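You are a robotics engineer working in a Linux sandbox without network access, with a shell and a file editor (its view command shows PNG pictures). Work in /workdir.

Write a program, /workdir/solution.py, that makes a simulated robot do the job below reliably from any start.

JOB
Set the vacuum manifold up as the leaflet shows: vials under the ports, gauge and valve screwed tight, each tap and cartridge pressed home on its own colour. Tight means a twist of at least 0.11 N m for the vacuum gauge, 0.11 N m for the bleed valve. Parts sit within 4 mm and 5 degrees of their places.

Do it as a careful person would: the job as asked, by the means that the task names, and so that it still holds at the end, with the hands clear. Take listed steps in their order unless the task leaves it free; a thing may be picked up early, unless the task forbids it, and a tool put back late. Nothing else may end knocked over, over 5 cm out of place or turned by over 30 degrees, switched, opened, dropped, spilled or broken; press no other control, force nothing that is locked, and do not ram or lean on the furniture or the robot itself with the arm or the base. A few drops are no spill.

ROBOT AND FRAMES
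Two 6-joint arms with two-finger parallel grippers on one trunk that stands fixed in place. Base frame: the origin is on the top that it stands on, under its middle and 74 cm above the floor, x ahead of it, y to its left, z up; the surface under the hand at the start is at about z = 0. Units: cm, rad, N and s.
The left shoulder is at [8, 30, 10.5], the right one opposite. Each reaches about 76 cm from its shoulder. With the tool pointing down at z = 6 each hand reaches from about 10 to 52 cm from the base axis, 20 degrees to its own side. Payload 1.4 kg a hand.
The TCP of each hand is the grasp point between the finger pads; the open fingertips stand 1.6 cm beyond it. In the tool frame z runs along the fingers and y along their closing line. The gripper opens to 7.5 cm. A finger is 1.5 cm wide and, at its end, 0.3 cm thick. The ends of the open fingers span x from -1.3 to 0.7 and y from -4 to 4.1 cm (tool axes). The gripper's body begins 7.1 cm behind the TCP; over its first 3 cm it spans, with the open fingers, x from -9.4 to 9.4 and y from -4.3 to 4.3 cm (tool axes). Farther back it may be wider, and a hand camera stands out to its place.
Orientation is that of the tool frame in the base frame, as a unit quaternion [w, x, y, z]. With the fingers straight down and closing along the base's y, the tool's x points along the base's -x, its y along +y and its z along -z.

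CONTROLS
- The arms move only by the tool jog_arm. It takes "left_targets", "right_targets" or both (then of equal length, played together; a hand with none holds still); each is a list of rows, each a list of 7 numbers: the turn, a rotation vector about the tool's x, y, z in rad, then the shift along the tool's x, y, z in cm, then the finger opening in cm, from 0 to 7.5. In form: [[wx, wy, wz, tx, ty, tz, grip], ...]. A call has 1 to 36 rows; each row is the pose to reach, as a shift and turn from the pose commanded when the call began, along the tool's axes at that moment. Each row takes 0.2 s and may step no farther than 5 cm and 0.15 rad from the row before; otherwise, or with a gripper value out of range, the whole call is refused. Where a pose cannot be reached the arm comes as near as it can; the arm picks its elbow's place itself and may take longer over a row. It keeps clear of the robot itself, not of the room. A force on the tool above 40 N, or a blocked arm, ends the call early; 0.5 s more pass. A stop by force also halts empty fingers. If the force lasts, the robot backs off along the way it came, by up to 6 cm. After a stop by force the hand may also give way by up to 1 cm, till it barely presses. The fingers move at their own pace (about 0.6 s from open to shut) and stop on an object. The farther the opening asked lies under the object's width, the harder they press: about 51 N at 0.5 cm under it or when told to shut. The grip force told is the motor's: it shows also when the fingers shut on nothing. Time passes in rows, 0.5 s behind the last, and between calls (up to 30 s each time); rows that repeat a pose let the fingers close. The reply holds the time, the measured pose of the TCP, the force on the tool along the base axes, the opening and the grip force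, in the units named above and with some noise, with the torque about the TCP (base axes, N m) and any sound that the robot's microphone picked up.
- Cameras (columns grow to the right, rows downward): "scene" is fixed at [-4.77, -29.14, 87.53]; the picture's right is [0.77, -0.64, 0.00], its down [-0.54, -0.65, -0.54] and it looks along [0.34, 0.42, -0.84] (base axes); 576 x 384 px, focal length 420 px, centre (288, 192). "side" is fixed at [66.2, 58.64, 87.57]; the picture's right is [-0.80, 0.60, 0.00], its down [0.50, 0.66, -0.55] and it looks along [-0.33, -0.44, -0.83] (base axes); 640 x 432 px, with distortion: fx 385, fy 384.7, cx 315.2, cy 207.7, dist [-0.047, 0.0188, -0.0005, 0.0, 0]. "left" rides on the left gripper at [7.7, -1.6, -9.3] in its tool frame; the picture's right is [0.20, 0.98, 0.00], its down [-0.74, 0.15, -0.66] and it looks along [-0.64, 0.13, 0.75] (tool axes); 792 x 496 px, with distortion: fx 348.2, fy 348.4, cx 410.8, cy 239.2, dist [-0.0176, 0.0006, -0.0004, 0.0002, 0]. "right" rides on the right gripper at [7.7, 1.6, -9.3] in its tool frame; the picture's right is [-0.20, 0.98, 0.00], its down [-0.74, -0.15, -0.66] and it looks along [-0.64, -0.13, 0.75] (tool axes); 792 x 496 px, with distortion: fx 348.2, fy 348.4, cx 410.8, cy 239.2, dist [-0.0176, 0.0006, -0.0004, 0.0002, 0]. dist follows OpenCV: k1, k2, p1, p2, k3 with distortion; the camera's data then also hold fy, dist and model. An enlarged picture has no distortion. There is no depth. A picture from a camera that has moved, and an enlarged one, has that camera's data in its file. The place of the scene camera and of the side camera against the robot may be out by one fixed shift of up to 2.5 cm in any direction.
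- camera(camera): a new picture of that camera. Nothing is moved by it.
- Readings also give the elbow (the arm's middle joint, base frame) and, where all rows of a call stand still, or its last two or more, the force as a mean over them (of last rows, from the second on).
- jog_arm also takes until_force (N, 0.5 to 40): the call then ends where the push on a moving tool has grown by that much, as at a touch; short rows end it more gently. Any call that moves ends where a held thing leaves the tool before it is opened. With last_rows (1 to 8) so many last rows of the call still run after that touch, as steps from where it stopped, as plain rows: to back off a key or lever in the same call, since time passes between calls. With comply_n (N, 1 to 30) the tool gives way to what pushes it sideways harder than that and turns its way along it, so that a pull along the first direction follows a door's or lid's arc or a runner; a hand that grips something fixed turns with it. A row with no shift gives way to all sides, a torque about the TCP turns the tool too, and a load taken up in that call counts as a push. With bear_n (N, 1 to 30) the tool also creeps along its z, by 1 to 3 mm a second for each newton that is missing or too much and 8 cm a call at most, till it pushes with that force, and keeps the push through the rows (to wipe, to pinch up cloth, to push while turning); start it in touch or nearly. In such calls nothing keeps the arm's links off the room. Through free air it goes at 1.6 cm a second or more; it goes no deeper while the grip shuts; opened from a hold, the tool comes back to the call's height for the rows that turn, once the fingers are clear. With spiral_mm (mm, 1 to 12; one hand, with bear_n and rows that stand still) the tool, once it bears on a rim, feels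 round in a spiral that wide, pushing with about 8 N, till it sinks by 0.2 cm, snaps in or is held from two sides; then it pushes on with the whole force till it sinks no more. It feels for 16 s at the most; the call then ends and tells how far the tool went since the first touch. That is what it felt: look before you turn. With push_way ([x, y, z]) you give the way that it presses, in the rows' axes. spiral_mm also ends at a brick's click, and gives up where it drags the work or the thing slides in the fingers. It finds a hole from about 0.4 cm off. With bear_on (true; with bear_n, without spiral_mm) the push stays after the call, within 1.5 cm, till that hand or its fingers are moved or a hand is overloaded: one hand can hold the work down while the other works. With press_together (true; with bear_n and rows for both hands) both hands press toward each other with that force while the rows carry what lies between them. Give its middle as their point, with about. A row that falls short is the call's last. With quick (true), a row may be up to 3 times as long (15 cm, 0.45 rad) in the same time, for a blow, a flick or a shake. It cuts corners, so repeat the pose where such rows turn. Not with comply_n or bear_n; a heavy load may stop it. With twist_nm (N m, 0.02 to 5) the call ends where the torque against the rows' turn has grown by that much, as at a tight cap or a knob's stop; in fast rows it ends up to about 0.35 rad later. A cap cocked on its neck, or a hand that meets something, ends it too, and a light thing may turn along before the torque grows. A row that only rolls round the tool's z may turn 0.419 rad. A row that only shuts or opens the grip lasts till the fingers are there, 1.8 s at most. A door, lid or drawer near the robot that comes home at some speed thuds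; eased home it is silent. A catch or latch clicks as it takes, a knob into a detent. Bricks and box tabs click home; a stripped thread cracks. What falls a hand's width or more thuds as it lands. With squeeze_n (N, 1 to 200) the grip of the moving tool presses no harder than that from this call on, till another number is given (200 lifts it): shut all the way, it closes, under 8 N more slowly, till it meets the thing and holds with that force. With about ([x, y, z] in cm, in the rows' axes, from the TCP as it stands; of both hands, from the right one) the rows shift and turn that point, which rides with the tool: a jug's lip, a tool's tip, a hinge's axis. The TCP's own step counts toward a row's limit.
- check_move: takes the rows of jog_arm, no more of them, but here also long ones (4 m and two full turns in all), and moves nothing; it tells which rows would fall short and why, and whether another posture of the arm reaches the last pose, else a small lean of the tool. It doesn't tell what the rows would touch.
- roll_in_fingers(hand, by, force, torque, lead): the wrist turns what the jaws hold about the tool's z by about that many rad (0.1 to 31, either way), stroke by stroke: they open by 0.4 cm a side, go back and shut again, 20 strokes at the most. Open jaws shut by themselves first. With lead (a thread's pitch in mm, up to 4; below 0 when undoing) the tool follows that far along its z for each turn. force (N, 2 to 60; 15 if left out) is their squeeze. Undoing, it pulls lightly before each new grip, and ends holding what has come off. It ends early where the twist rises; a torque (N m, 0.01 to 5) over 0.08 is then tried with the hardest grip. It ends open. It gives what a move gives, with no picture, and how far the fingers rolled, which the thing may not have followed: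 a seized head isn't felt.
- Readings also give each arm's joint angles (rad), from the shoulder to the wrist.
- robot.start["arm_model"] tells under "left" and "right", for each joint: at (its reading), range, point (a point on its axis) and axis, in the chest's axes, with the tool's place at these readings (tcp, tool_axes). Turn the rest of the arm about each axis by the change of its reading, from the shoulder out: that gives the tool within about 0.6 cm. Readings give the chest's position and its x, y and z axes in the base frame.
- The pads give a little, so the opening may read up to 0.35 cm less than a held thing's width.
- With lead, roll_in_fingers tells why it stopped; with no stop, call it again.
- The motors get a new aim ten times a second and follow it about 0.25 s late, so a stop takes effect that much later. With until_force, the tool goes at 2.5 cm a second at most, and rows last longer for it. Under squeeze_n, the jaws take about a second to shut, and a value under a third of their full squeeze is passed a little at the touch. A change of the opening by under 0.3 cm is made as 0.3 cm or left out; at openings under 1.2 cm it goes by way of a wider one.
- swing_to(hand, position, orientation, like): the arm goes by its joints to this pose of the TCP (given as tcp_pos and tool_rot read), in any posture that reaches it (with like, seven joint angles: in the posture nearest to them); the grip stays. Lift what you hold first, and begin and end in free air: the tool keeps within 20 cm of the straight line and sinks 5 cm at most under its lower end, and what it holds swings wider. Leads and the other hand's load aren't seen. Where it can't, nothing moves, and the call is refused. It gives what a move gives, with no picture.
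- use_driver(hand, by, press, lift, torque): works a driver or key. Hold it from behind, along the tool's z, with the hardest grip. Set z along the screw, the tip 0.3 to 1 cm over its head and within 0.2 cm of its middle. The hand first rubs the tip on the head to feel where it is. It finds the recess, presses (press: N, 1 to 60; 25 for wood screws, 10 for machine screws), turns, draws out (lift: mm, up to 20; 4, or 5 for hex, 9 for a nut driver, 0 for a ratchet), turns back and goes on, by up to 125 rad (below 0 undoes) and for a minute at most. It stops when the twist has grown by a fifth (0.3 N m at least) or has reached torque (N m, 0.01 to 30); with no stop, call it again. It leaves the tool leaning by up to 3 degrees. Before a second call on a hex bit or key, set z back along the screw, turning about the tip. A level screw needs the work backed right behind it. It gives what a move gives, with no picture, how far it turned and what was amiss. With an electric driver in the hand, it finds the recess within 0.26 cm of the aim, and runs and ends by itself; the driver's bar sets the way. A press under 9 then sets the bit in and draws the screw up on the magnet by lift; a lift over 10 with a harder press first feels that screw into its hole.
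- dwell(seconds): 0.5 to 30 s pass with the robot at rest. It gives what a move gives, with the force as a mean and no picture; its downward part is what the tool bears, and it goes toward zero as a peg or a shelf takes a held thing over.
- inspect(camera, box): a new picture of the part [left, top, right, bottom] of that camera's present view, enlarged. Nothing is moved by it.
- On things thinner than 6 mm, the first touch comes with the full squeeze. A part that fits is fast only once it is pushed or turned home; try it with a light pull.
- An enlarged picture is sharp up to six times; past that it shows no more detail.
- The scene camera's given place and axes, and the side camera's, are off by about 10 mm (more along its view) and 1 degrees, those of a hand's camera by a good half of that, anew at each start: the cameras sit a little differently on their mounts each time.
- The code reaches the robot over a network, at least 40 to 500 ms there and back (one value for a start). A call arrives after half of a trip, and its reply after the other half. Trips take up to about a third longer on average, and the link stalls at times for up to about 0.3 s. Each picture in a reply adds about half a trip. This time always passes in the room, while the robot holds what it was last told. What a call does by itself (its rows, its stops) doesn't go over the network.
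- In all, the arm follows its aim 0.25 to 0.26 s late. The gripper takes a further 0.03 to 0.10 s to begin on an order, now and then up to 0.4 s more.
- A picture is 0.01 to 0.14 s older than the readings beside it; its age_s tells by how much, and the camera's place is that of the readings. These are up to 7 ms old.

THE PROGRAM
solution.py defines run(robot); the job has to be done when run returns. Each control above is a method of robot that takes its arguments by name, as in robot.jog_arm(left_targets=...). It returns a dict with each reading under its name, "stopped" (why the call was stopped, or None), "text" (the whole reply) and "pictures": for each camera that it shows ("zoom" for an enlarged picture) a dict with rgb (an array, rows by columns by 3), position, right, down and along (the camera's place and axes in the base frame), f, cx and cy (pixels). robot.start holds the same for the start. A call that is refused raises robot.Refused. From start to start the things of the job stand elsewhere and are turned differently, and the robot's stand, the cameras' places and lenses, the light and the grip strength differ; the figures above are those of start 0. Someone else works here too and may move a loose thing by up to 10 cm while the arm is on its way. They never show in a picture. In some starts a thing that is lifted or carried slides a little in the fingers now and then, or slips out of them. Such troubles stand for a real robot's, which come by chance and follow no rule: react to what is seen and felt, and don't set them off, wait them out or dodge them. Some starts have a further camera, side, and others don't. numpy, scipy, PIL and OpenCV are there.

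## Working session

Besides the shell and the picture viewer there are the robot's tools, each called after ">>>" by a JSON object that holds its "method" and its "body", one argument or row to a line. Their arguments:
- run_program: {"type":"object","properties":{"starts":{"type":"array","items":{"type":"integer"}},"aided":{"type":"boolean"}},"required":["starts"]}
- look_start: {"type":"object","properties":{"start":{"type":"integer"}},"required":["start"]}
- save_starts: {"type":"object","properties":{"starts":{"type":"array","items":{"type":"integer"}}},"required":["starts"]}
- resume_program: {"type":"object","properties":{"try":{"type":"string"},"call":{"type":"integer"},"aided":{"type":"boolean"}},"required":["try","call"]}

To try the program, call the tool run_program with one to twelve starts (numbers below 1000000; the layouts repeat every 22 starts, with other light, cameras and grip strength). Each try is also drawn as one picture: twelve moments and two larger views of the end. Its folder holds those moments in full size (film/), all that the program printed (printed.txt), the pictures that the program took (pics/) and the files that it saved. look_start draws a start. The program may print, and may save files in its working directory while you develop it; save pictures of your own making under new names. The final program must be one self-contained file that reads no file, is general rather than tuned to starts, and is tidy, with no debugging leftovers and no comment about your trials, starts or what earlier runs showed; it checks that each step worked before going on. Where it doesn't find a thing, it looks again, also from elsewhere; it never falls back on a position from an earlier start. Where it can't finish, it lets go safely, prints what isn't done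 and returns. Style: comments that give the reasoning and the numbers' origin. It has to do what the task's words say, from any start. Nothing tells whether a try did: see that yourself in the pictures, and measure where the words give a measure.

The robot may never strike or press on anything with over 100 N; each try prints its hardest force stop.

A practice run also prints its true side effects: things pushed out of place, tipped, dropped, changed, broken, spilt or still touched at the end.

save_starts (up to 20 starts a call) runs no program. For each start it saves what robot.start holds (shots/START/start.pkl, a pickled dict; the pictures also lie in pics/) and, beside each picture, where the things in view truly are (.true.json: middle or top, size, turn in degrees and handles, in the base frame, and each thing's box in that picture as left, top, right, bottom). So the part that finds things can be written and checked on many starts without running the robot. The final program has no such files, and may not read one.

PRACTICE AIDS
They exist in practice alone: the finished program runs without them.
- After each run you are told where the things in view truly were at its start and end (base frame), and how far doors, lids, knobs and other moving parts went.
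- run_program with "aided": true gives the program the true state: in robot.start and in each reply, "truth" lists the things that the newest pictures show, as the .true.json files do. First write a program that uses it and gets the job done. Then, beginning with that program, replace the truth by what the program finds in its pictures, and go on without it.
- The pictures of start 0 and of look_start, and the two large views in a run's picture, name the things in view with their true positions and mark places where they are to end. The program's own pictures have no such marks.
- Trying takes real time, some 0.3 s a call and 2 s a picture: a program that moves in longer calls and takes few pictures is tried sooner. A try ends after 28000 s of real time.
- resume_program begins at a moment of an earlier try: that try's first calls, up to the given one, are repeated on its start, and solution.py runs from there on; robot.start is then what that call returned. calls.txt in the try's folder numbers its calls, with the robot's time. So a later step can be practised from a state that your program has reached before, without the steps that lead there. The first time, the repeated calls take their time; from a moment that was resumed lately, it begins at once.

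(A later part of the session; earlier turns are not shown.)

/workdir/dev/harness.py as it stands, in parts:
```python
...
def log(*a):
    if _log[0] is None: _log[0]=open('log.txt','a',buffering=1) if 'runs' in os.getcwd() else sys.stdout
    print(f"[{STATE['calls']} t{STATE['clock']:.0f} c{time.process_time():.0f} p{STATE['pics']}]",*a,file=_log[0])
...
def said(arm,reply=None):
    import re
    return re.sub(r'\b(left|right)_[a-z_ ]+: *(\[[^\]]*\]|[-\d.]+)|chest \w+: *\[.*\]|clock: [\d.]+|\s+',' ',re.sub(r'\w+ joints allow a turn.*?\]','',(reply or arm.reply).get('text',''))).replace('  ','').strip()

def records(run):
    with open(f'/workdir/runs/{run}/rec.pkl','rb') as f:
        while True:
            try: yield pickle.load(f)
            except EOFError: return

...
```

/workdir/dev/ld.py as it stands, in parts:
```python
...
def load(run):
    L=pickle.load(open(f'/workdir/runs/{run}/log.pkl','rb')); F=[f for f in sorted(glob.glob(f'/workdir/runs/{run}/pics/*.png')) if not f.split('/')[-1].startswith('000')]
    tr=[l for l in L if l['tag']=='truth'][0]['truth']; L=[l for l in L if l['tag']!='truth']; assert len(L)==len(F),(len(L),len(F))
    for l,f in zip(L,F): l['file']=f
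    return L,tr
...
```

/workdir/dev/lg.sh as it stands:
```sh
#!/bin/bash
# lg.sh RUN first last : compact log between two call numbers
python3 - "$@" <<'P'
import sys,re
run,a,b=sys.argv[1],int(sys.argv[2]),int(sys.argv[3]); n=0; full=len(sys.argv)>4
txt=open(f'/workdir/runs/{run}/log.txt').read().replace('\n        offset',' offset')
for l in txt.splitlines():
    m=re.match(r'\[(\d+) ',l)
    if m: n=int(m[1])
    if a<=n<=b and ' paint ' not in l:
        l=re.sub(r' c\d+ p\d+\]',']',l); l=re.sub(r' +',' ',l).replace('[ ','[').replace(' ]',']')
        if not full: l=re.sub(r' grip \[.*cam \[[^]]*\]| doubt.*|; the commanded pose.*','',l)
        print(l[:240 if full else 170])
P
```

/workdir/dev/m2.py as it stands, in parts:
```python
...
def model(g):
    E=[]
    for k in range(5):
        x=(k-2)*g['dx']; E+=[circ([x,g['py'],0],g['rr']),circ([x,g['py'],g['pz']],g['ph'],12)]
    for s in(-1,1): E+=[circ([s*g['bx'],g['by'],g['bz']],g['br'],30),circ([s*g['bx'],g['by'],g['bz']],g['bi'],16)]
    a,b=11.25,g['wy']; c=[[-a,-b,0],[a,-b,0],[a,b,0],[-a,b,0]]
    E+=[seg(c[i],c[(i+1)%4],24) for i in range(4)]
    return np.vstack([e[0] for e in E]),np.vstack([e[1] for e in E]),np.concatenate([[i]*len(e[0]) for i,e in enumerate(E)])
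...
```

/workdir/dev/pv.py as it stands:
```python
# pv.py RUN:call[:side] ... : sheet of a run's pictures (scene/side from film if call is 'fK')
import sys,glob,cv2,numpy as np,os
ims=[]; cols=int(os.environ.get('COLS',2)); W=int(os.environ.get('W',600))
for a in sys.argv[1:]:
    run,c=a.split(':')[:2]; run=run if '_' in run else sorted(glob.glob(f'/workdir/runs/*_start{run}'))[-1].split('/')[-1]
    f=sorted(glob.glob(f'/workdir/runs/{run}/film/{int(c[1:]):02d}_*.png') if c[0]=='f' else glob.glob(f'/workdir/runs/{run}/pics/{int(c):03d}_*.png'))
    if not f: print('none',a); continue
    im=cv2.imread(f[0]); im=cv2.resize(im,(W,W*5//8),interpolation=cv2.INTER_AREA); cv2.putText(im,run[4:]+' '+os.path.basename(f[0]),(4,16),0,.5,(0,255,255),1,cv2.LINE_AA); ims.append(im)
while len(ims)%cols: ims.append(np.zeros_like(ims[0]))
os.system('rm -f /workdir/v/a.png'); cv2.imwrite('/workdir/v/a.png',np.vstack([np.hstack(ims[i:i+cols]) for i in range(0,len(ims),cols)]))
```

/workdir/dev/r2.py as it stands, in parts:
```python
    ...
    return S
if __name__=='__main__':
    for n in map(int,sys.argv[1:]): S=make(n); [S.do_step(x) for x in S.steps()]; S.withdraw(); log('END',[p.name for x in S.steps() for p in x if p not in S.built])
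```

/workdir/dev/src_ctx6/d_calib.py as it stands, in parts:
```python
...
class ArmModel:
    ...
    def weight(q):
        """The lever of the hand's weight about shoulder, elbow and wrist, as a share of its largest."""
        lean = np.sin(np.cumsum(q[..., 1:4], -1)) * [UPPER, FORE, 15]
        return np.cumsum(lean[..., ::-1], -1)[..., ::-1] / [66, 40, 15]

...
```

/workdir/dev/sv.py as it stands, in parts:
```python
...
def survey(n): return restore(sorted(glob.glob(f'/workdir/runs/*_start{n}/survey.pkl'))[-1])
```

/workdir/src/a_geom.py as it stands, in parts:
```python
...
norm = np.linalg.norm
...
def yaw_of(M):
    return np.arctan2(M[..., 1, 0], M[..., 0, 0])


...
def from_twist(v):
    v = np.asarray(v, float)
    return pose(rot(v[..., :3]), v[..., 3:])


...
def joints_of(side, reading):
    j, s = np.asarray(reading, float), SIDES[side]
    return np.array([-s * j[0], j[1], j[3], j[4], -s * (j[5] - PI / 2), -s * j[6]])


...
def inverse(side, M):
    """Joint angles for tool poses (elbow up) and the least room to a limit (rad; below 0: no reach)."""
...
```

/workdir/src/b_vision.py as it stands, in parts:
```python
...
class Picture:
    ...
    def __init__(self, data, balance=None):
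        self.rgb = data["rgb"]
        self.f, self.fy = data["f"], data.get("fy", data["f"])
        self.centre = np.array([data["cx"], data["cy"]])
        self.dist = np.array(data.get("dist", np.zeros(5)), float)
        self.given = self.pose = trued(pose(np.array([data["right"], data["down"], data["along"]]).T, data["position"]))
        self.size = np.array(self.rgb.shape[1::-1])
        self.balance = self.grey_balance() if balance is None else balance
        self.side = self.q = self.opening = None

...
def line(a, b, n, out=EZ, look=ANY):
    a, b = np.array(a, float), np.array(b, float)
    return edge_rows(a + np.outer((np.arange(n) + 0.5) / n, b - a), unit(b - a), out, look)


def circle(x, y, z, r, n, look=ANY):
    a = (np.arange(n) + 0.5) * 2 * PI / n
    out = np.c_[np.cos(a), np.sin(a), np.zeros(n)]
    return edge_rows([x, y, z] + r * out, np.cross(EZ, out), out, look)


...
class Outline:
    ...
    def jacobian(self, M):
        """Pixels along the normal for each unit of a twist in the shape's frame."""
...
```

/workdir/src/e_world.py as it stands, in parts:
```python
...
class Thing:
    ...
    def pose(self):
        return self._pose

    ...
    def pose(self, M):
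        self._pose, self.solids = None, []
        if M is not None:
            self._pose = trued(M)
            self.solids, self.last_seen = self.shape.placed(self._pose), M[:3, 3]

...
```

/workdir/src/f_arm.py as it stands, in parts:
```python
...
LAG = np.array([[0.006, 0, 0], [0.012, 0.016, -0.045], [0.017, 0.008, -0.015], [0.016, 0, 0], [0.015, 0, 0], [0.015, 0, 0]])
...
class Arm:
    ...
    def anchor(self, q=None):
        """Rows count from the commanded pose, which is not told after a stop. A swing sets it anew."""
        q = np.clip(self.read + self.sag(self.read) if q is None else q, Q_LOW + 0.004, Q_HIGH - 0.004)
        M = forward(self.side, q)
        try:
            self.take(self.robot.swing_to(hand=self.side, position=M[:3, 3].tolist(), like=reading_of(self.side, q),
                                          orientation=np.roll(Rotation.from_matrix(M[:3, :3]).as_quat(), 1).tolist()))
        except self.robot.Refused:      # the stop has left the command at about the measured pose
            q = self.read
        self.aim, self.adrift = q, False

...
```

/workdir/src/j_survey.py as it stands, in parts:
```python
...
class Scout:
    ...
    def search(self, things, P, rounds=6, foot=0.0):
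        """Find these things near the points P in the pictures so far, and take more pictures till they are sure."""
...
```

View /workdir/v/a.png

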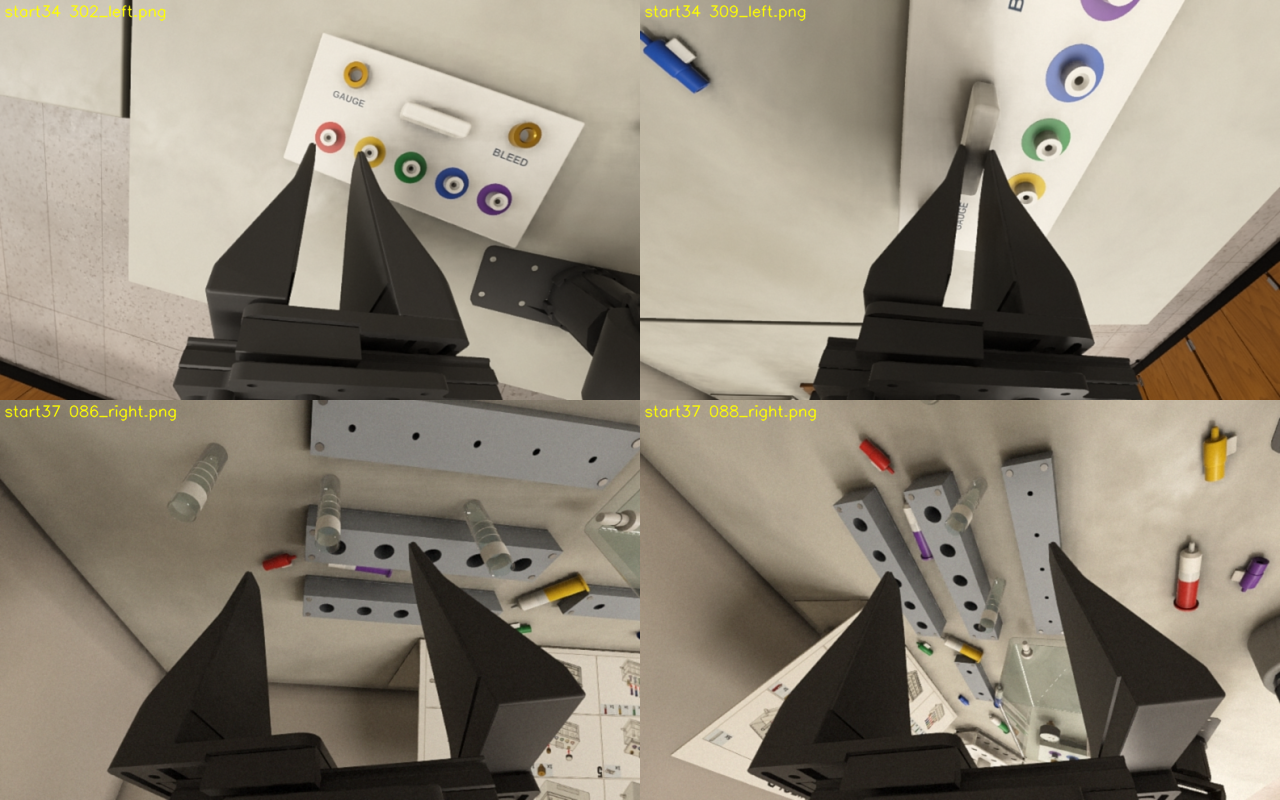

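```bash
cd /workdir/dev; COLS=3 W=500 python pv.py 34:315 34:318 34:321 34:323 34:325 37:80 37:82 37:91 37:99
```

```text
(no output)
```

View /workdir/v/a.png

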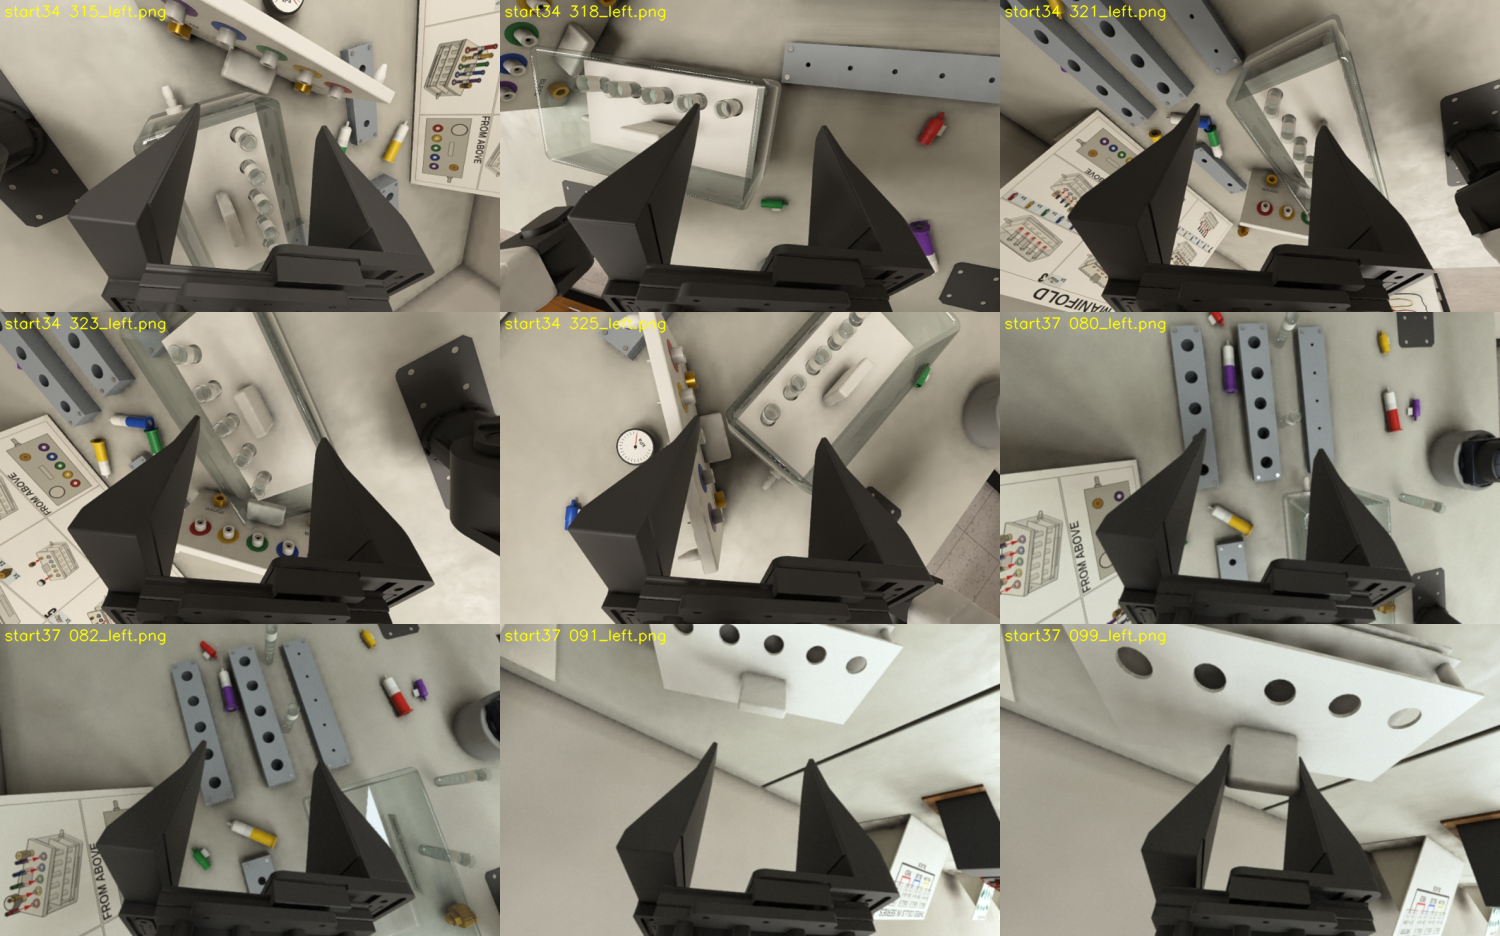

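```bash
cd /workdir/dev; python - <<'E'
import cv2,numpy as np
r=lambda n,c:cv2.imread(f'/workdir/runs/014_start{n}/pics/{c:03d}_left.png')
z=lambda im,u,v,w=120,h=75:cv2.resize(im[max(v-h//2,0):max(v-h//2,0)+h,u-w//2:u+w//2],(480,300),interpolation=cv2.INTER_CUBIC)
a=[z(r(34,315),600,120),z(r(34,325),305,385),z(r(34,325),245,60)]
b=[cv2.resize(r(37,c),(480,300),interpolation=cv2.INTER_AREA) for c in (106,108,112)]
cv2.imwrite('/workdir/v/a.png',np.vstack([np.hstack(a),np.hstack(b)]))
E
cat ../src/g_plan.py
```

```text
from f_arm import *  #dev


# ======================================================================================
# Ways through the air
# ======================================================================================

AIR, HEADROOM = 1.5, 9.5        # gap kept on the way; height kept, so that a vial that was moved is still cleared
RANDOM = np.random.default_rng(0)


def carried(arm):
    if arm.load is None:
        return None
    return np.c_[apply(inv(arm.load.grip), arm.load.balls[:, :3]), arm.load.balls[:, 3]]


def distances(side, Q):
    """Way (cm) of the hand's outer points from each posture to the next."""
    P = apply(forward(side, Q), [[0, 0, 4], [10, 0, -11], [-9, 0, -8]])
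    return norm(np.diff(P, axis=0), axis=2).max(1)


def between(side, a, b, step=1.5):
    rough = a + np.outer(np.linspace(0, 1, 9), b - a)
    return a + np.outer(np.linspace(0, 1, int(8 * distances(side, rough).max() / step) + 2), b - a)


def freedom(world, arm, Q, opening):
    gap, low = world.room(arm, Q, opening, AIR, load=carried(arm))
    return np.stack([gap, np.minimum(low, HEADROOM)], 1)


def route(world, arm, start, goal, opening):
    """Postures from start to goal that keep clear. Near its ends a way may be as tight as these are.
    Where the straight way is blocked, two random trees grow from the ends till they meet."""
    ends = freedom(world, arm, np.array([start, goal]), opening)
    at_ends = forward(arm.side, np.array([start, goal]))[:, :3, 3]
    size = np.array([1.5, 1.5, 1.2, 0.8, 0.8, 0.6])         # how much each joint moves the hand

    def advance(a, b, margin):
        """The way from a to b, and how many of its postures are clear."""
        Q = between(arm.side, a, b)
        tools = forward(arm.side, Q)
        away = norm(tools[:, None, :3, 3] - at_ends, axis=2)
        need = (ends - [0.05, 0.3] + np.maximum(away - 2, 0)[..., None] * [0.08, 0.25] * margin).min(1)
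        clear = (freedom(world, arm, Q, opening) >= np.minimum(need, margin * np.array([AIR, HEADROOM])) - 0.01).all(1)
        again, reach = inverse(arm.side, tools)     # the robot is told poses, so each must give its posture back
        clear &= (np.abs(again - Q).max(1) < 0.01) & (reach > -0.03)
        return Q, np.argmin(np.r_[True, clear[1:], False])

    def linked(a, b, margin):
        Q, count = advance(a, b, margin)
        return count == len(Q)

    if linked(start, goal, 1):
        return between(arm.side, start, goal)
    trees = [[[start]], [[goal]]]       # each node is kept as the whole way to it
    for n in range(500):
        margin = 1 if n < 120 else 0.5
        near, far = trees[n % 2], trees[1 - n % 2]
        # Most free ways have the arm raised.
        aim = start + RANDOM.uniform() * (goal - start) + RANDOM.normal([0, -0.4, -0.1, -0.1, 0, 0], 0.25 + n / 600)
        way = min(near, key=lambda way: norm((way[-1] - aim) * size)) if n % 3 else near[RANDOM.integers(len(near))]
        Q, count = advance(way[-1], np.clip(aim, Q_LOW + 0.05, Q_HIGH - 0.05), margin)
        if count < 3:
            continue
        near.append(way + [Q[min(count, 14) - 1]])
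        back = min(far, key=lambda way: norm((way[-1] - near[-1][-1]) * size))
        if linked(near[-1][-1], back[-1], margin):
            stops = (near[-1] + back[::-1])[::1 - 2 * (n % 2)]
            way = [0]
            while way[-1] < len(stops) - 1:         # skip the stops that are not needed
                way.append(next((k for k in range(len(stops) - 1, way[-1] + 1, -1)
                                 if linked(stops[way[-1]], stops[k], margin)), way[-1] + 1))
            return np.vstack([between(arm.side, stops[i], stops[j]) for i, j in zip(way, way[1:])])
    raise NoWay(f"no free way for the {arm.side} arm")


def column(world, arm, M, opening, way=EZ):
    """Postures from the tool pose M straight up (or along way), till the hand is in free air or can go no farther."""
    Q, reach = arm.model.solve(shift(np.outer(np.arange(0, 16, 0.7), way)) @ M)
    gap, low = freedom(world, arm, Q, opening).T
    worse = (reach < min(0.03, reach[0] - 0.001)) | (gap < min(gap[0] - 0.15, 0.3))
    done = (gap >= AIR) & (low >= HEADROOM)
    return Q[:min(np.argmax(np.r_[worse, True]), np.argmax(np.r_[done, True]) + 1)]


def paced(side, Q, speed):
    """The rows (0.2 s each) that run through Q at speed cm a row, with a soft start and end."""
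    way = np.r_[0, np.cumsum(np.maximum(distances(side, Q), 22 * np.abs(np.diff(Q, axis=0)).max(1)))]
    marks = [0.0]
    while marks[-1] < way[-1]:
        marks.append(marks[-1] + min(speed, 0.7 + 0.6 * marks[-1], 0.5 + 0.35 * (way[-1] - marks[-1])))
    return np.stack([np.interp(marks[1:] or [0], way, q) for q in Q.T], 1)


def travel(world, arm, M, opening=None, way=EZ):
    """Rise, cross over and come down (against way) to the tool pose M. An empty hand sets its opening aloft."""
    opening = opening if arm.load is None else None
    widest = max(arm.opening, opening or 0)
    up, down = column(world, arm, arm.tool, arm.opening), column(world, arm, M, opening or arm.opening, way)[::-1]
    across = route(world, arm, up[-1], down[0], widest)
    if opening is not None and abs(opening - arm.grip) > 0.25:
        if len(up) > 1:
            arm.follow(paced(arm.side, up, 3))
        up, arm.grip = up[-1:], float(opening)
    arm.follow(paced(arm.side, np.vstack([up, across, down]), 3.6))


def glide(world, arm, M, speed=2.0):
    """Go straight to a tool pose near by if that way is no tighter than its ends, else travel there."""
    Q = arm.line(M, 0.7)
    gap, low = freedom(world, arm, np.vstack([arm.q, Q]), arm.grip).T
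    if gap.min() < min(gap[0], gap[-1], 0.6) - 0.1 or low.min() < min(low[0], low[-1]) - 0.3 or len(Q) > 30 \
            or np.abs(np.diff(np.vstack([arm.q, Q]), axis=0)).max() > 0.25:
        return travel(world, arm, M)
    arm.follow(paced(arm.side, np.vstack([arm.q, Q]), speed))


# ======================================================================================
# Grips. A grip is the tool's pose in the thing's frame. Round parts take it from any side.
# ======================================================================================

# For each kind: the radius where it is held, heights for grips from the side and from the top, the squeeze (N).
# The deeper grips from the top are there because an upright hand reaches only 15 to 17 cm high.
HOLDS = {"tap": (0.56, [2.8, 3.05, 3.25], [2.9, 1.9], 45), "cartridge": (0.8, [2.8, 3.8, 4.8, 5.8], [], 45),
         "vial": (0.8, [4.0, 5.5, 6.8], [6.7, 5.9], 18), "valve": (1.32, [2.35], [2.1, 1.0], 45),
         "gauge": (2.085, [2.4], [2.1, 1.0], 45), "rack": (None, [], [7.2, 5.9], 50), "cover": (None, [], [4.5], 50)}
# Where else a part can be taken to get it out of a corner: waists (radius, height), and its length.
MAKESHIFTS = {"tap": ([(0.18, 0.05)], 3.58), "cartridge": ([(0.2, 0.05), (0.8, 1.7), (0.8, 6.4)], None),
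              "vial": ([(0.8, 1.2), (0.8, 2.5)], None), "valve": ([(0.75, 0.75)], 3.17), "gauge": ([(0.75, 0.75)], 3.3)}
PAD_END = np.array([[0.74, 1.15], [0.6, TIP], [-0.3, TIP], [-0.54, 1.07], [-1.35, 0.1]])      # x, z


def leaning_grip(slant, flip, height, pad):
    """The tool leans by slant from the part's axis toward its x. pad: the pads' point (x, z) on that axis."""
    sin, cos = np.sin(slant), np.cos(slant)
    return frame([-sin, 0, -cos], flip * np.array([-cos, 0, sin]), [0, 0, height]) @ shift(-pad[0], 0, -pad[1])


class Grips:
    """Some grips, each with its pose, the width between the jaws, its cost and how far it leans from the axis."""

    def __init__(self, rows, is_round):
        self.poses, self.widths, self.costs, self.slants = (np.array(v) for v in zip(*rows))
        self.turns = turn(EZ, np.arange(24 if is_round else 1) * PI / 12)


def side_grip(slant, flip, height, past):
    """A grip from the side in which the fingers reach past the part's axis by just so much."""
    inward, pad = np.array([flip * np.cos(slant), np.sin(slant)]), np.array([0.1, 0.9])
    return leaning_grip(slant, flip, height, pad + ((PAD_END @ inward).max() - past - pad @ inward) * inward)


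def grips_for(kind):
    radius, sides, tops, _ = HOLDS[kind]
    rows = []
    for flip in (1, -1):
        if radius is None:
            half, y = (2.02, 1.28) if kind == "rack" else (2.48, 1.8)
            rows += [(flat(0, y, k * PI / 2) @ leaning_grip(slant, flip, h, (0, 0.3)),
                      2 * half + 0.25 if k % 2 else 1.1, slant + 1.5 * (k % 2), slant)
                     for k in range(4) for slant in np.radians([0, 10, 20, 30, 40]) for h in tops]
            continue
        for slant in np.radians([0, 10, 20, 30]):
            # A deep grip that leans meets the axis farther up the pads, at the part's top.
            rows += [(leaning_grip(slant, flip, tops[0], (0.1 - 0.35 * depth, 0.65 - depth)), 2 * radius, 0.2 * depth, slant)
                     for depth in tops[0] - np.array(tops)] if tops else []
        deepest = min(radius - 0.17, 1.0)       # the bench under a lying part stops the fingers
        for slant in np.radians([42, 48, 56, 65, 77, 90, 105, 120, 135]):
            rows += [(side_grip(slant, flip, h, past), 2 * radius, 0.5 / past - 0.3, slant)
                     for past in (deepest, deepest - 0.15 * (1 + (radius > 1))) for h in sides]
        waists, length = MAKESHIFTS[kind]
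        rows += [(side_grip(slant, flip, h, past), 2 * r, 1.2 + 0.5 / past, slant)
                 for r, h in waists for slant in np.radians([60, 75, 90, 105, 120]) for past in (deepest, 0.3)]
        if length:      # from end to end
            rows += [(shift(0, 0, length / 2) @ turn(EX, PI / 2) @ side_grip(PI / 2, flip, 0, deepest), length, 2, PI / 2)]
        if kind in BOSSES:      # for one that stands on its head
            rows += [(leaning_grip(slant, flip, 2.2, (0.1, 0.75)), 2 * radius, 2, slant) for slant in np.radians([128, 135, 142])]
    return Grips(rows, radius is not None)


GRIPS = {kind: grips_for(kind) for kind in HOLDS}


def present_grip(thing):
    """The grip that a thing is held in, turned about its axis so that it compares with those of GRIPS."""
    M, is_round = thing.grip, thing.kind not in ("rack", "cover")
    M = turn(EZ, np.arctan2(M[0, 1], M[1, 1]) * is_round) @ M
    return Grips([(M, thing.width, 0, angle_between(M[:3, 2], -EZ))], is_round)


class Options:
    """For each grip of a thing at M: the cost of its best side, the tool's pose and the opening for it, and the grip.

    The arm must reach there and lift higher. A hand that takes the thing has the thing in its way too.
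    askew: let the open hand stand turned and shifted against a light part, which the jaws square up as they shut.
    """

    def __init__(self, world, arm, thing, M, taking, lift, wanted=True, extra=None, askew=False):
        held = thing.holder is arm and not taking
        grips = present_grip(thing) if held else GRIPS[thing.kind]
        count = len(grips.poses)
        self.cost, self.opening = np.full(count, np.inf), np.zeros(count)
        self.tool, self.grip = np.zeros((2, count, 4, 4))
        style, side = (k.ravel() for k in np.meshgrid(np.flatnonzero(np.ones(count) * wanted), np.arange(len(grips.turns))))
        level = np.arctan2(M[2, 1], M[2, 0]) if len(grips.turns) > 1 else 0     # a lying part's side that is up
        local = turn(EZ, level) @ grips.turns[side] @ grips.poses[style]
        tools = M @ local
        lean = np.abs(tools[:, 2, 1])       # of the closing line: jaws that lean press a lying part aside
        keep = np.flatnonzero((tools[:, 2, 2] < (-0.6 if askew else 0.05)) & (lean < 0.45))
        draw = np.random.default_rng(0)     # the same tries each time, so that what was planned is found again
        keep = draw.choice(keep, 2500) if askew and len(keep) else keep
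        style, local, tools, cost = style[keep], local[keep], tools[keep], 4 * lean[keep]
        if askew:
            yaw, aside = draw.uniform(-0.55, 0.55, (2, len(keep)))
            about = shift(tools[:, :3, 3])
            tools = shift(aside[:, None] * tools[:, :3, 1] * [1, 1, 0]) @ about @ turn(EZ, yaw) @ inv(about) @ tools
            cost += 1 + 3 * np.abs(yaw) + 2 * np.abs(aside)
        keep = inverse(arm.side, tools)[1] > -0.1
        style, local, tools, cost = style[keep], local[keep], tools[keep], cost[keep]
        if not len(style):
            return
        Q, reach = arm.model.solve(tools, 2)
        reach = np.minimum(reach, arm.model.solve(shift(0, 0, lift) @ tools, 1)[1] + 0.03)
        # A grip that is only planned has to leave some margin, as the real one will be a little off it.
        cost += np.where(reach > (0.03 if held else 0.07), 0.12 / np.clip(reach, 0.04, 0.4), np.inf)
        cost += 0 if extra is None else extra(tools, Q)
        for hand, tried in thing.failed:        # what has gone wrong once is not tried in just the same way
            cost += 2 * (hand == arm.side) * (norm(to_twist(inv(tried) @ tools) * [8, 8, 8, 1, 1, 1], axis=1) < 2.5)
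        width, gap, opening = grips.widths[style], np.full(len(style), -1.0), np.zeros(len(style))
        own = thing.shape.placed(M) if taking else []
        for w in np.unique(width):
            k = np.flatnonzero(np.isfinite(cost) & (width == w))
            balls = hand_balls(arm.side, round(w, 1))
            k = k[(apply(tools[k], balls[:, :3])[..., 2] - balls[:, 3]).min(1) > 0.05]
            if taking and len(k):       # the shut jaws must bear on nothing but the part's waist
                k = k[room_between(thing.shape.solids, apply(local[k], balls[:, :3]), balls[:, 3], 0.1) > -0.1]
            for spare in (0.25, 0.4, 0.6, 0.9, 1.4)[:4 + askew] if taking else (0.45,):
                if not len(k):
                    break
                outer, low = world.room(arm, Q[k], w + 2 * spare, 0.8, [thing, *world.arms.values()])
                balls = hand_balls(arm.side, round(w + 2 * spare, 1))
                inner = room_between(own, apply(tools[k], balls[:, :3]), balls[:, 3], 0.8)
                now = np.minimum(inner, outer)
                better = (now > gap[k]) & (low > 0.06)
                gap[k[better]], opening[k[better]] = now[better], w + 2 * spare
                k = k[(outer > inner) & (low > 0.06)]       # these may gain by a wider opening
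        # If nothing else is left, a finger may graze something: the arm is soft, and a light part gives way.
        cost += np.where(gap > (-0.05 if held else -0.12 if askew else 0.06),
                         0.4 / (np.maximum(gap, 0) + 0.04) - 60 * np.minimum(gap, 0), np.inf)
        for k in np.argsort(-cost):
            n = style[k]
            self.cost[n], self.tool[n], self.opening[n], self.grip[n] = cost[k], tools[k], opening[k], local[k]
```

View /workdir/v/a.png

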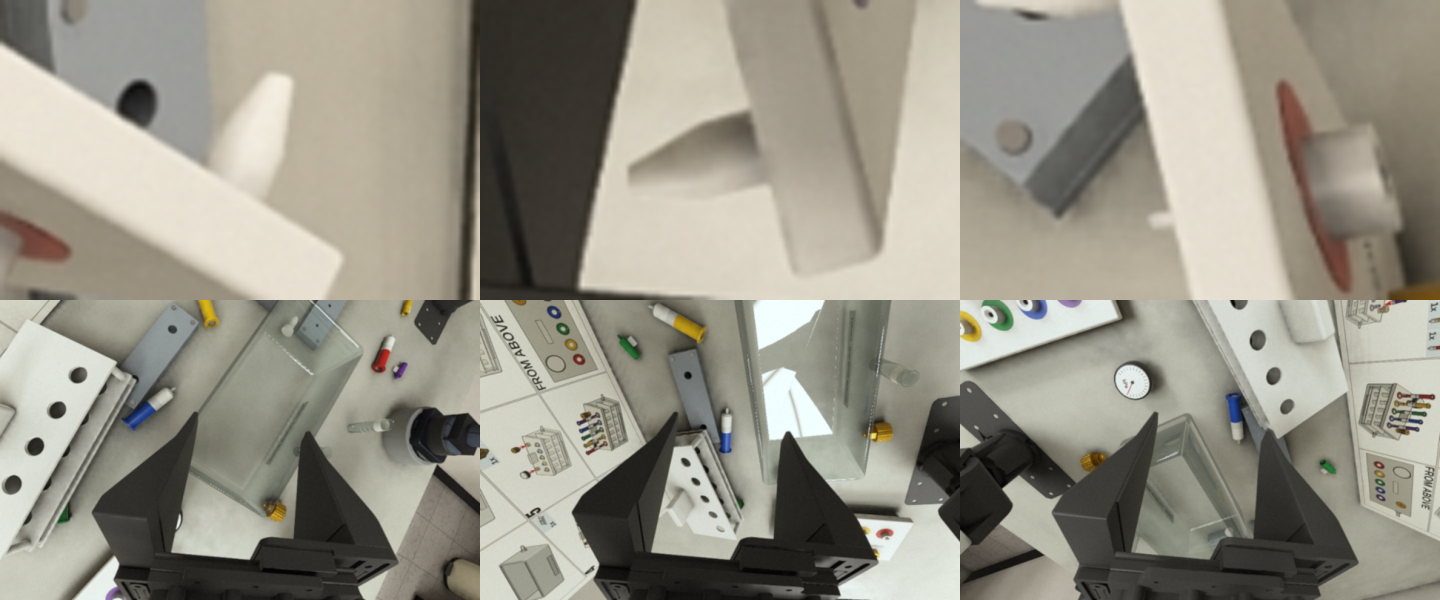

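```bash
cd /workdir/dev; ./lg.sh 014_start38 505 640 | sed 's/measure //' | grep -v "close on\|opening" | head -16; cat > r4.py <<'E'
from harness import *
import m_job as J
for n in (34,38,39,41,42):
    fs=sorted(glob.glob(f'/workdir/runs/014_start{n}/s[0-9]*.pkl'),key=lambda f:int(f.split('/s')[-1][:-4])); last=None; out=[]
    for f in fs:
        class U(pickle.Unpickler):
            def persistent_load(s,i): return None
        S=U(open(f,'rb')).load(); M=S.tank.pose; v=np.r_[M[:2,3],np.degrees(J.yaw_of(M))]
        if last is None or np.abs((v-last)/[1,1,3]).max()>.6: out.append(f"{f.split('/s')[-1][:-4]}:{v.round(1)}"); last=v
    print(n,' '.join(out))
E
python r4.py
```

```text
[505 t1039] take cover left slant 0 width 1.1 open 1.9 askew 0 score 0.88 443 moved [0.03 -0.06 0.01] at [19.64 48.36 4.]
[517 t1070] post right 505 66 worth 0.55 far 40 up 0.52
[520 t1071] [(0.62, 196, 2), (0.0, 0, 0), (0.0, 0, 0), (0.16, 64, 0), (0.14, 169, 0), (0.61, 309, 9)] offset [0.07 0.1 2.92] tilt [-0.5 -0.7] yaw -0.5
[520 t1071] TROUBLE the manifold is not where it was seen
[525 t1089] big tank 0.14 527 (array([38.81, -2.1]), 170)
[533 t1110] big tank 0.14 347 (array([8.47, -0.43]), -117)
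[542 t1134] big tank 0.11 659 (array([43.55, 23.76]), 72)
[551 t1154] TROUBLE the manifold was not found
[553 t1164] post right 487 59 worth 0.48 far 48 up 0.45
[556 t1165] [(0.62, 191, 0), (0.0, 0, 0), (0.0, 0, 0), (0.78, 78, 29), (0.07, 176, 0), (0.55, 205, 5)] offset [0.58 0.4 3.04] tilt [-4. 1.1] yaw -0.6
[559 t1167] [(0.67, 203, 0), (0.0, 0, 0), (0.0, 0, 0), (0.81, 88, 3), (0.09, 184, 0), (0.49, 175, 1)] offset [1.25 -0.52 3.08] tilt [-3.8 2.3] yaw 0.2
[562 t1168] [(0.71, 194, 0), (0.0, 0, 0), (0.0, 0, 0), (0.79, 90, 1), (0.09, 184, 0), (0.53, 172, 4)] offset [1.41 -0.44 3.14] tilt [-3.5 1.1] yaw 0.3
[567 t1175] peck 0 start [-1. -1.01 -0.41] left [1.22 -0.9 1.18] force [2.4 -7.2 8.8]
[569 t1175] [(0.66, 194, 0), (0.0, 0, 0), (0.0, 0, 0), (0.9, 79, 2), (0.08, 157, 0), (0.54, 237, 4)] offset [1.27 -0.99 1.19] tilt [-3.3 1.2] yaw -1.0
[575 t1183] peck 1 start [-0.96 -0.9 -0.09] left [1.51 -0.38 0.48] force [4.9 -4.2 2.3]
[576 t1185] down [1.47 -0.44 0.41] force [1.6 -8.7 6.3]
34 79:[23.6 18.7 89.9]
38 83:[  27.   15. -112.] 581:[  25.6   14.4 -111. ] 691:[  26.5   13.7 -111.2] 813:[  27.6   13.5 -110.1]
39 94:[ 30.1  19.9 -90.5] 632:[ 30.2  19.7 -92.6]
41 80:[ 23.3 -13.1 -83.4] 360:[ 22.7 -15.7 -80.9] 388:[ 23.4 -15.8 -79.8] 925:[ 23.5 -15.6 -81.8]
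42 84:[ 19.1  -2.2 179.9] 124:[  19.    -2.3 -179.9] 542:[  18.2   -1.6 -175.2] 626:[  18.1   -2.3 -175. ]
```

```bash
cd /workdir/dev; cat > r5.py <<'E'
from harness import *
import m_job as J
np.set_printoptions(precision=3)
print(J.Q_LOW,J.Q_HIGH)
for n,side,calls in ((38,'left',(557,563,564,565,566)),(42,'left',(430,432,434,436)),(35,'left',(548,550))):
    R={r[0]:r for r in records(f'014_start{n}')}
    for c in calls:
        r=R[c]; o=r[3]
        if side+'_joint angles' not in o: continue
        print(n,c,r[1],[k for k in r[2]],J.joints_of(side,o[side+'_joint angles']),np.round(o[side+'_wrist_force']),np.round(o[side+'_torque'],1),np.round(o[side+'_tcp_pos'],1),said(None,o)[:150])
E
python r5.py; sed -n '/^def forward/,$p' ../src/a_geom.py | head -90
```

```text
[-2.583 -1.535  0.035 -1.535 -1.535 -2.059] [2.583 2.059 3.054 1.535 1.535 2.059]
38 557 jog_arm ['left_targets'] [-0.803  0.079  1.555  1.487  0.025  1.201] [ 7. -4.  0.] [-0.1 -0.1 -0.1] [28.  12.6 17.1] 
38 563 jog_arm ['left_targets'] [-0.812  0.061  1.573  1.47   0.012  1.199] [ 6. -4.  0.] [-0. -0.  0.] [28.  12.5 17.2] 
38 564 jog_arm ['left_targets'] [-0.812  0.059  1.574  1.468  0.012  1.183] [ 5. -6.  0.] [ 0.   0.  -0.1] [27.9 12.6 17.2] 
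38 565 jog_arm ['left_targets'] [-0.813  0.061  1.576  1.468  0.012  1.189] [ 4. -2. -0.] [-0.  0.  0.] [27.8 12.6 17.1] 
38 566 jog_arm ['left_targets'] [-0.813  0.061  1.576  1.468  0.012  1.19 ] [ 4. -3.  0.] [ 0.  -0.   0.1] [27.8 12.6 17.1] 
42 430 jog_arm ['left_targets'] [-0.002 -0.14   2.107  1.122  0.288  1.414] [5. 2. 2.] [ 0.  -0.1 -0.1] [29.8 29.4  8.1] 
42 432 jog_arm ['left_targets'] [ 0.014 -0.14   2.108  1.122  0.292  1.431] [ 6. -2.  1.] [0.1 0.  0.1] [29.8 29.7  8.1] 
42 434 jog_arm ['left_targets'] [ 0.01  -0.103  2.208  1.002  0.288  1.426] [-1.  2.  4.] [-0.  -0.  -0.1] [29.7 29.7  4.9] 
42 436 jog_arm ['left_targets'] [ 0.01  -0.103  2.208  1.002  0.288  1.426] [-1.  2.  4.] [-0.  0. -0.] [29.7 29.7  4.9] 
35 548 jog_arm ['left_targets'] [-0.524  0.307  1.988  0.787 -0.794 -1.47 ] [-1. -0.  2.] [-0.1  0.1  0. ] [39.1 21.   1.8] 
35 550 jog_arm ['left_targets'] [-0.52   0.255  1.909  0.909 -0.803 -1.457] [-0. -1. -4.] [-0.2 -0.   0. ] [39.4 21.2  5.3] 
def forward(side, q):
    return chain(side, q)[-1]


def inverse(side, M):
    """Joint angles for tool poses (elbow up) and the least room to a limit (rad; below 0: no reach)."""
    R = M[..., :3, :3]
    W = M[..., :3, 3] - R @ TCP_OFFSET - LINKS[0] * [1, SIDES[side], 1]
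    yaw = np.arctan2(W[..., 1], W[..., 0])
    c, s = np.cos(yaw), np.sin(yaw)
    ahead = c[..., None] * R[..., 0, :] + s[..., None] * R[..., 1, :]      # rows of R in the arm's plane
    across = c[..., None] * R[..., 1, :] - s[..., None] * R[..., 0, :]
    swing = -np.arcsin(np.clip(across[..., 2], -1, 1))
    pitch = (np.arctan2(ahead[..., 2], R[..., 2, 2]) + 1.2) % (2 * PI) - 1.2
    roll = np.arctan2(across[..., 0], across[..., 1])
    r = np.hypot(W[..., 0], W[..., 1]) - LINKS[1, 0] - WRIST * np.sin(pitch)
    h = W[..., 2] - WRIST * np.cos(pitch)
    cos = (r * r + h * h - UPPER ** 2 - FORE ** 2) / (2 * UPPER * FORE)
    bend = np.arccos(np.clip(cos, -1, 1))
    shoulder = np.arctan2(r, h) - np.arctan2(FORE * np.sin(bend), UPPER + FORE * np.cos(bend))
    q = np.stack([yaw, shoulder, bend + FORE_BEND, pitch - shoulder - bend - FORE_BEND, swing, roll], -1)
    room = np.minimum(q - Q_LOW, Q_HIGH - q).min(-1)
    # A nearly straight elbow, or a wrist near the base axis, makes the joints race: count both as limits.
    return q, np.minimum.reduce([room, (0.97 - cos) * 2, (np.hypot(W[..., 0], W[..., 1]) - 7) / 20])


def jacobian(side, q, point=(0, 0, 0)):
    """Turn (rad) of the tool and shift (cm) of a point on it, along the base axes, for a radian of each joint."""
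    F = chain(side, q)
    axes = np.stack([M[..., :3, axis] for M, axis in zip(F, AXES)], -1)
    levers = np.stack([apply(F[-1], point) - M[..., :3, 3] for M in F[:6]], -1)
    return np.concatenate([axes, np.cross(axes, levers, axis=-2)], -2)
```

```bash
cd /workdir/dev; cat > r6.py <<'E'
from harness import *
import m_job as J
from scipy.spatial.transform import Rotation
def series(run,side):
    M=None; out=[]
    for c,name,k,o,*_ in records(run):
        if side+'_joint angles' not in o: continue
        q=J.joints_of(side,o[side+'_joint angles'])
        if name=='swing_to' and k['hand']==side: M=J.pose(Rotation.from_quat(np.roll(k['orientation'],-1)).as_matrix(),np.array(k['position']))
        elif name=='jog_arm' and side+'_targets' in k and M is not None:
            M=M@J.from_twist(np.array(k[side+'_targets'][-1][:6]))
            if o.get('stopped'): M=None
        else: continue
        if M is not None: out.append([c,*(J.inverse(side,M)[0]-q),name=='swing_to',np.linalg.norm(o[side+'_wrist_force'])])
    return np.array(out)
if __name__=='__main__':
    ims=[]
    for run,side in (('014_start42','left'),('014_start38','left'),('014_start40','left')):
        S=series(run,side); im=np.full((330,1500,3),255,np.uint8); k=1500/S[-1,0]
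        for j,col in ((0,(0,0,255)),(4,(0,160,0)),(5,(255,0,0))):
            for r in S: cv2.circle(im,(int(r[0]*k),int(165-np.clip(r[1+j],-.1,.1)*1600)),2,col,-1)
        for r in S[S[:,7]>0]: cv2.line(im,(int(r[0]*k),0),(int(r[0]*k),330),(0,0,0))
        for y in(-.05,0,.05): cv2.line(im,(0,int(165-y*1600)),(1500,int(165-y*1600)),(180,180,180))
        for c in range(0,int(S[-1,0]),100): cv2.putText(im,str(c),(int(c*k),325),0,.4,(0,0,0))
        ims.append(im)
    cv2.imwrite('/workdir/v/a.png',np.vstack(ims))
E
python r6.py
```

```text
(no output)
```

View /workdir/v/a.png

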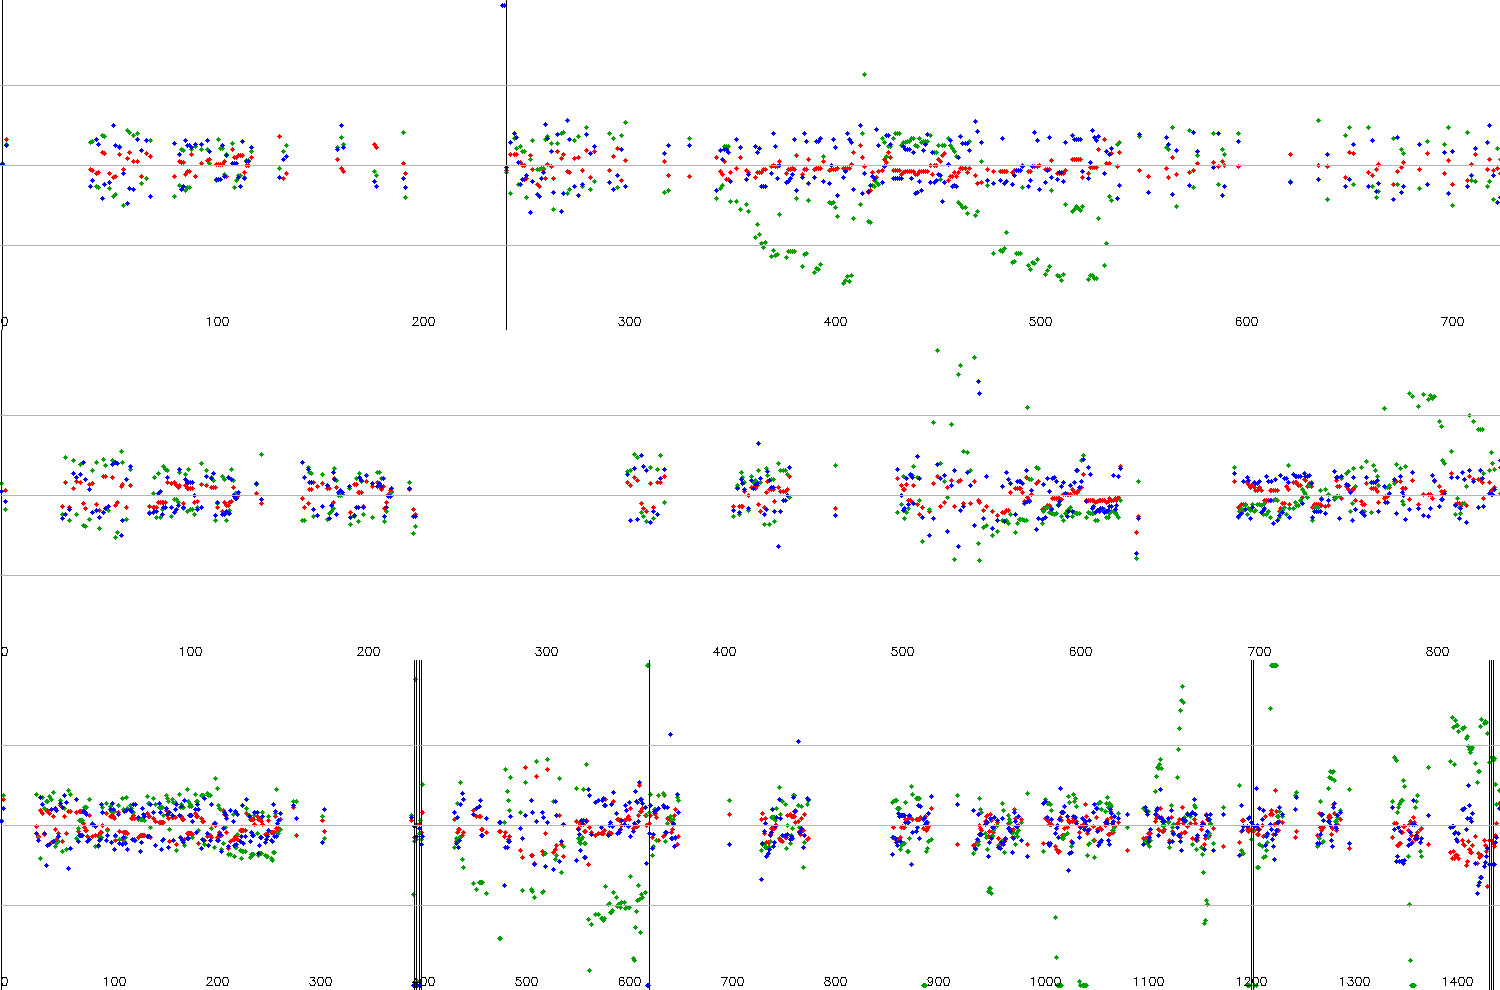

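```bash
cd /workdir/dev
cat > r7.py <<'E'
from harness import *
import m_job as J, re
from scipy.spatial.transform import Rotation
np.set_printoptions(precision=4)
rows=[]
for n in range(33,44):
    run=f'014_start{n}'; takes=[]
    for l in open(f'/workdir/runs/{run}/log.txt'):
        m=re.search(r'^\[(\d+).*take (.*?) (left|right) slant',l)
        if m: takes.append((int(m[1]),m[3],[k for k in J.HOLDS if k in m[2]][0]))
    class U(pickle.Unpickler):
        def persistent_load(s,i): return None
    S=U(open(f'/workdir/runs/{run}/survey.pkl','rb')).load()
    for side in('left','right'):
        M=None; prev=None; model=S.arms[side].model
        for c,name,k,o,*_ in records(run):
            if side+'_joint angles' not in o: continue
            q=J.joints_of(side,o[side+'_joint angles'])
            if name=='swing_to' and k['hand']==side: M=J.pose(Rotation.from_quat(np.roll(k['orientation'],-1)).as_matrix(),np.array(k['position']))
            elif name=='jog_arm' and side+'_targets' in k and M is not None:
                T=np.array(k[side+'_targets'])[:,:6]; A=J.inverse(side,M@J.from_twist(np.vstack([np.zeros(6),T])))[0]; M=M@J.from_twist(T[-1])
                if o.get('stopped') or 'short by' in o['text']: M=None; continue
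                way=np.zeros(6)
                for j in range(6):
                    d=A[-1,j]-A[::-1,j]; i=np.flatnonzero(np.abs(d)>.04)
                    if len(i) and (np.sign(d[1:i[0]+1])*np.sign(d[i[0]])>=0).all(): way[j]=np.sign(d[i[0]])
                kind=[t[2] for t in takes if t[0]<c and t[1]==side][-1:] if o[side+'_gripper_force']>10 and o[side+'_opening']>.5 else []
                rows.append((n,side,kind[0] if kind else '',way,A[-1]-q,np.r_[0,model.weight(q),0,0],J.jacobian(side,q)[5]/100/J.STIFFNESS,len(T),o[side+'_tcp_pos'][2]))
pickle.dump(rows,open('/tmp/lag.pkl','wb'))
kinds=np.array([r[2] for r in rows]); W,E,G,L=(np.array([r[i] for r in rows]) for i in(3,4,5,6)); N=np.array([r[7] for r in rows])
def rob(X,y):
    w=np.ones(len(y))
    for _ in range(20): b=np.linalg.lstsq(X*w[:,None],y*w,rcond=None)[0]; r=y-X@b; w=1/np.sqrt(1+(r/.005)**2)
    return b,1.48*np.median(np.abs(r)),np.percentile(np.abs(r),[90,98]),len(y)
B=[]
for j in range(6):
    k=(kinds=='')&(W[:,j]!=0)&(N>8); X=np.c_[W[:,j],np.ones(len(W)),G[:,j]]; out=rob(X[k],E[k,j]); B.append(out[0]); print(j,*out,J.LAG[j])
for kind in J.HOLDS:
    out=[]
    for j in (1,2,3,4):
        k=(kinds==kind)&(W[:,j]!=0)&(N>12); X=np.c_[W[:,j],np.ones(len(W)),G[:,j]]
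        if k.sum()>3: b,s,_,c=rob(L[k,j][:,None],(E[:,j]-X@B[j])[k]); out.append(f'{b[0]:.2f}±{s:.4f}({c})')
    print(kind,out)
E
python r7.py
```

```text
0 [0.0065 0.0003 0.    ] 0.0033341011800279937 [0.0072 0.0176] 1579 [0.006 0.    0.   ]
1 [ 0.0104 -0.007   0.0198] 0.005457837260918274 [0.0111 0.0185] 1519 [ 0.012  0.016 -0.045]
2 [ 0.0136 -0.0032  0.0024] 0.005395779105320941 [0.0128 0.028 ] 1595 [ 0.017  0.008 -0.015]
3 [ 0.0125 -0.0002 -0.0021] 0.0055567229182653605 [0.0109 0.0201] 1484 [0.016 0.    0.   ]
4 [0.0152 0.0003 0.    ] 0.005814669935226717 [0.01   0.0214] 1550 [0.015 0.    0.   ]
5 [0.014  0.0004 0.    ] 0.006244884502205108 [0.015  0.0228] 1602 [0.015 0.    0.   ]
tap ['-0.88±0.0072(30)', '-0.08±0.0071(32)', '0.51±0.0102(32)', '0.25±0.0049(20)']
cartridge []
vial ['0.04±0.0054(109)', '0.40±0.0057(113)', '-0.06±0.0048(105)', '0.51±0.0039(103)']
valve ['-0.24±0.0050(22)', '0.54±0.0050(22)', '1.44±0.0057(26)', '1.41±0.0054(16)']
gauge ['-0.75±0.0050(11)', '-0.16±0.0073(11)', '1.12±0.0017(11)', '0.69±0.0044(8)']
rack ['2.10±0.0237(25)', '1.35±0.0149(44)', '-4.22±0.0155(43)', '-23.17±0.0063(25)']
cover ['3.31±0.0044(76)', '3.49±0.0040(80)', '3.40±0.0066(71)', '4.54±0.0088(70)']
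```

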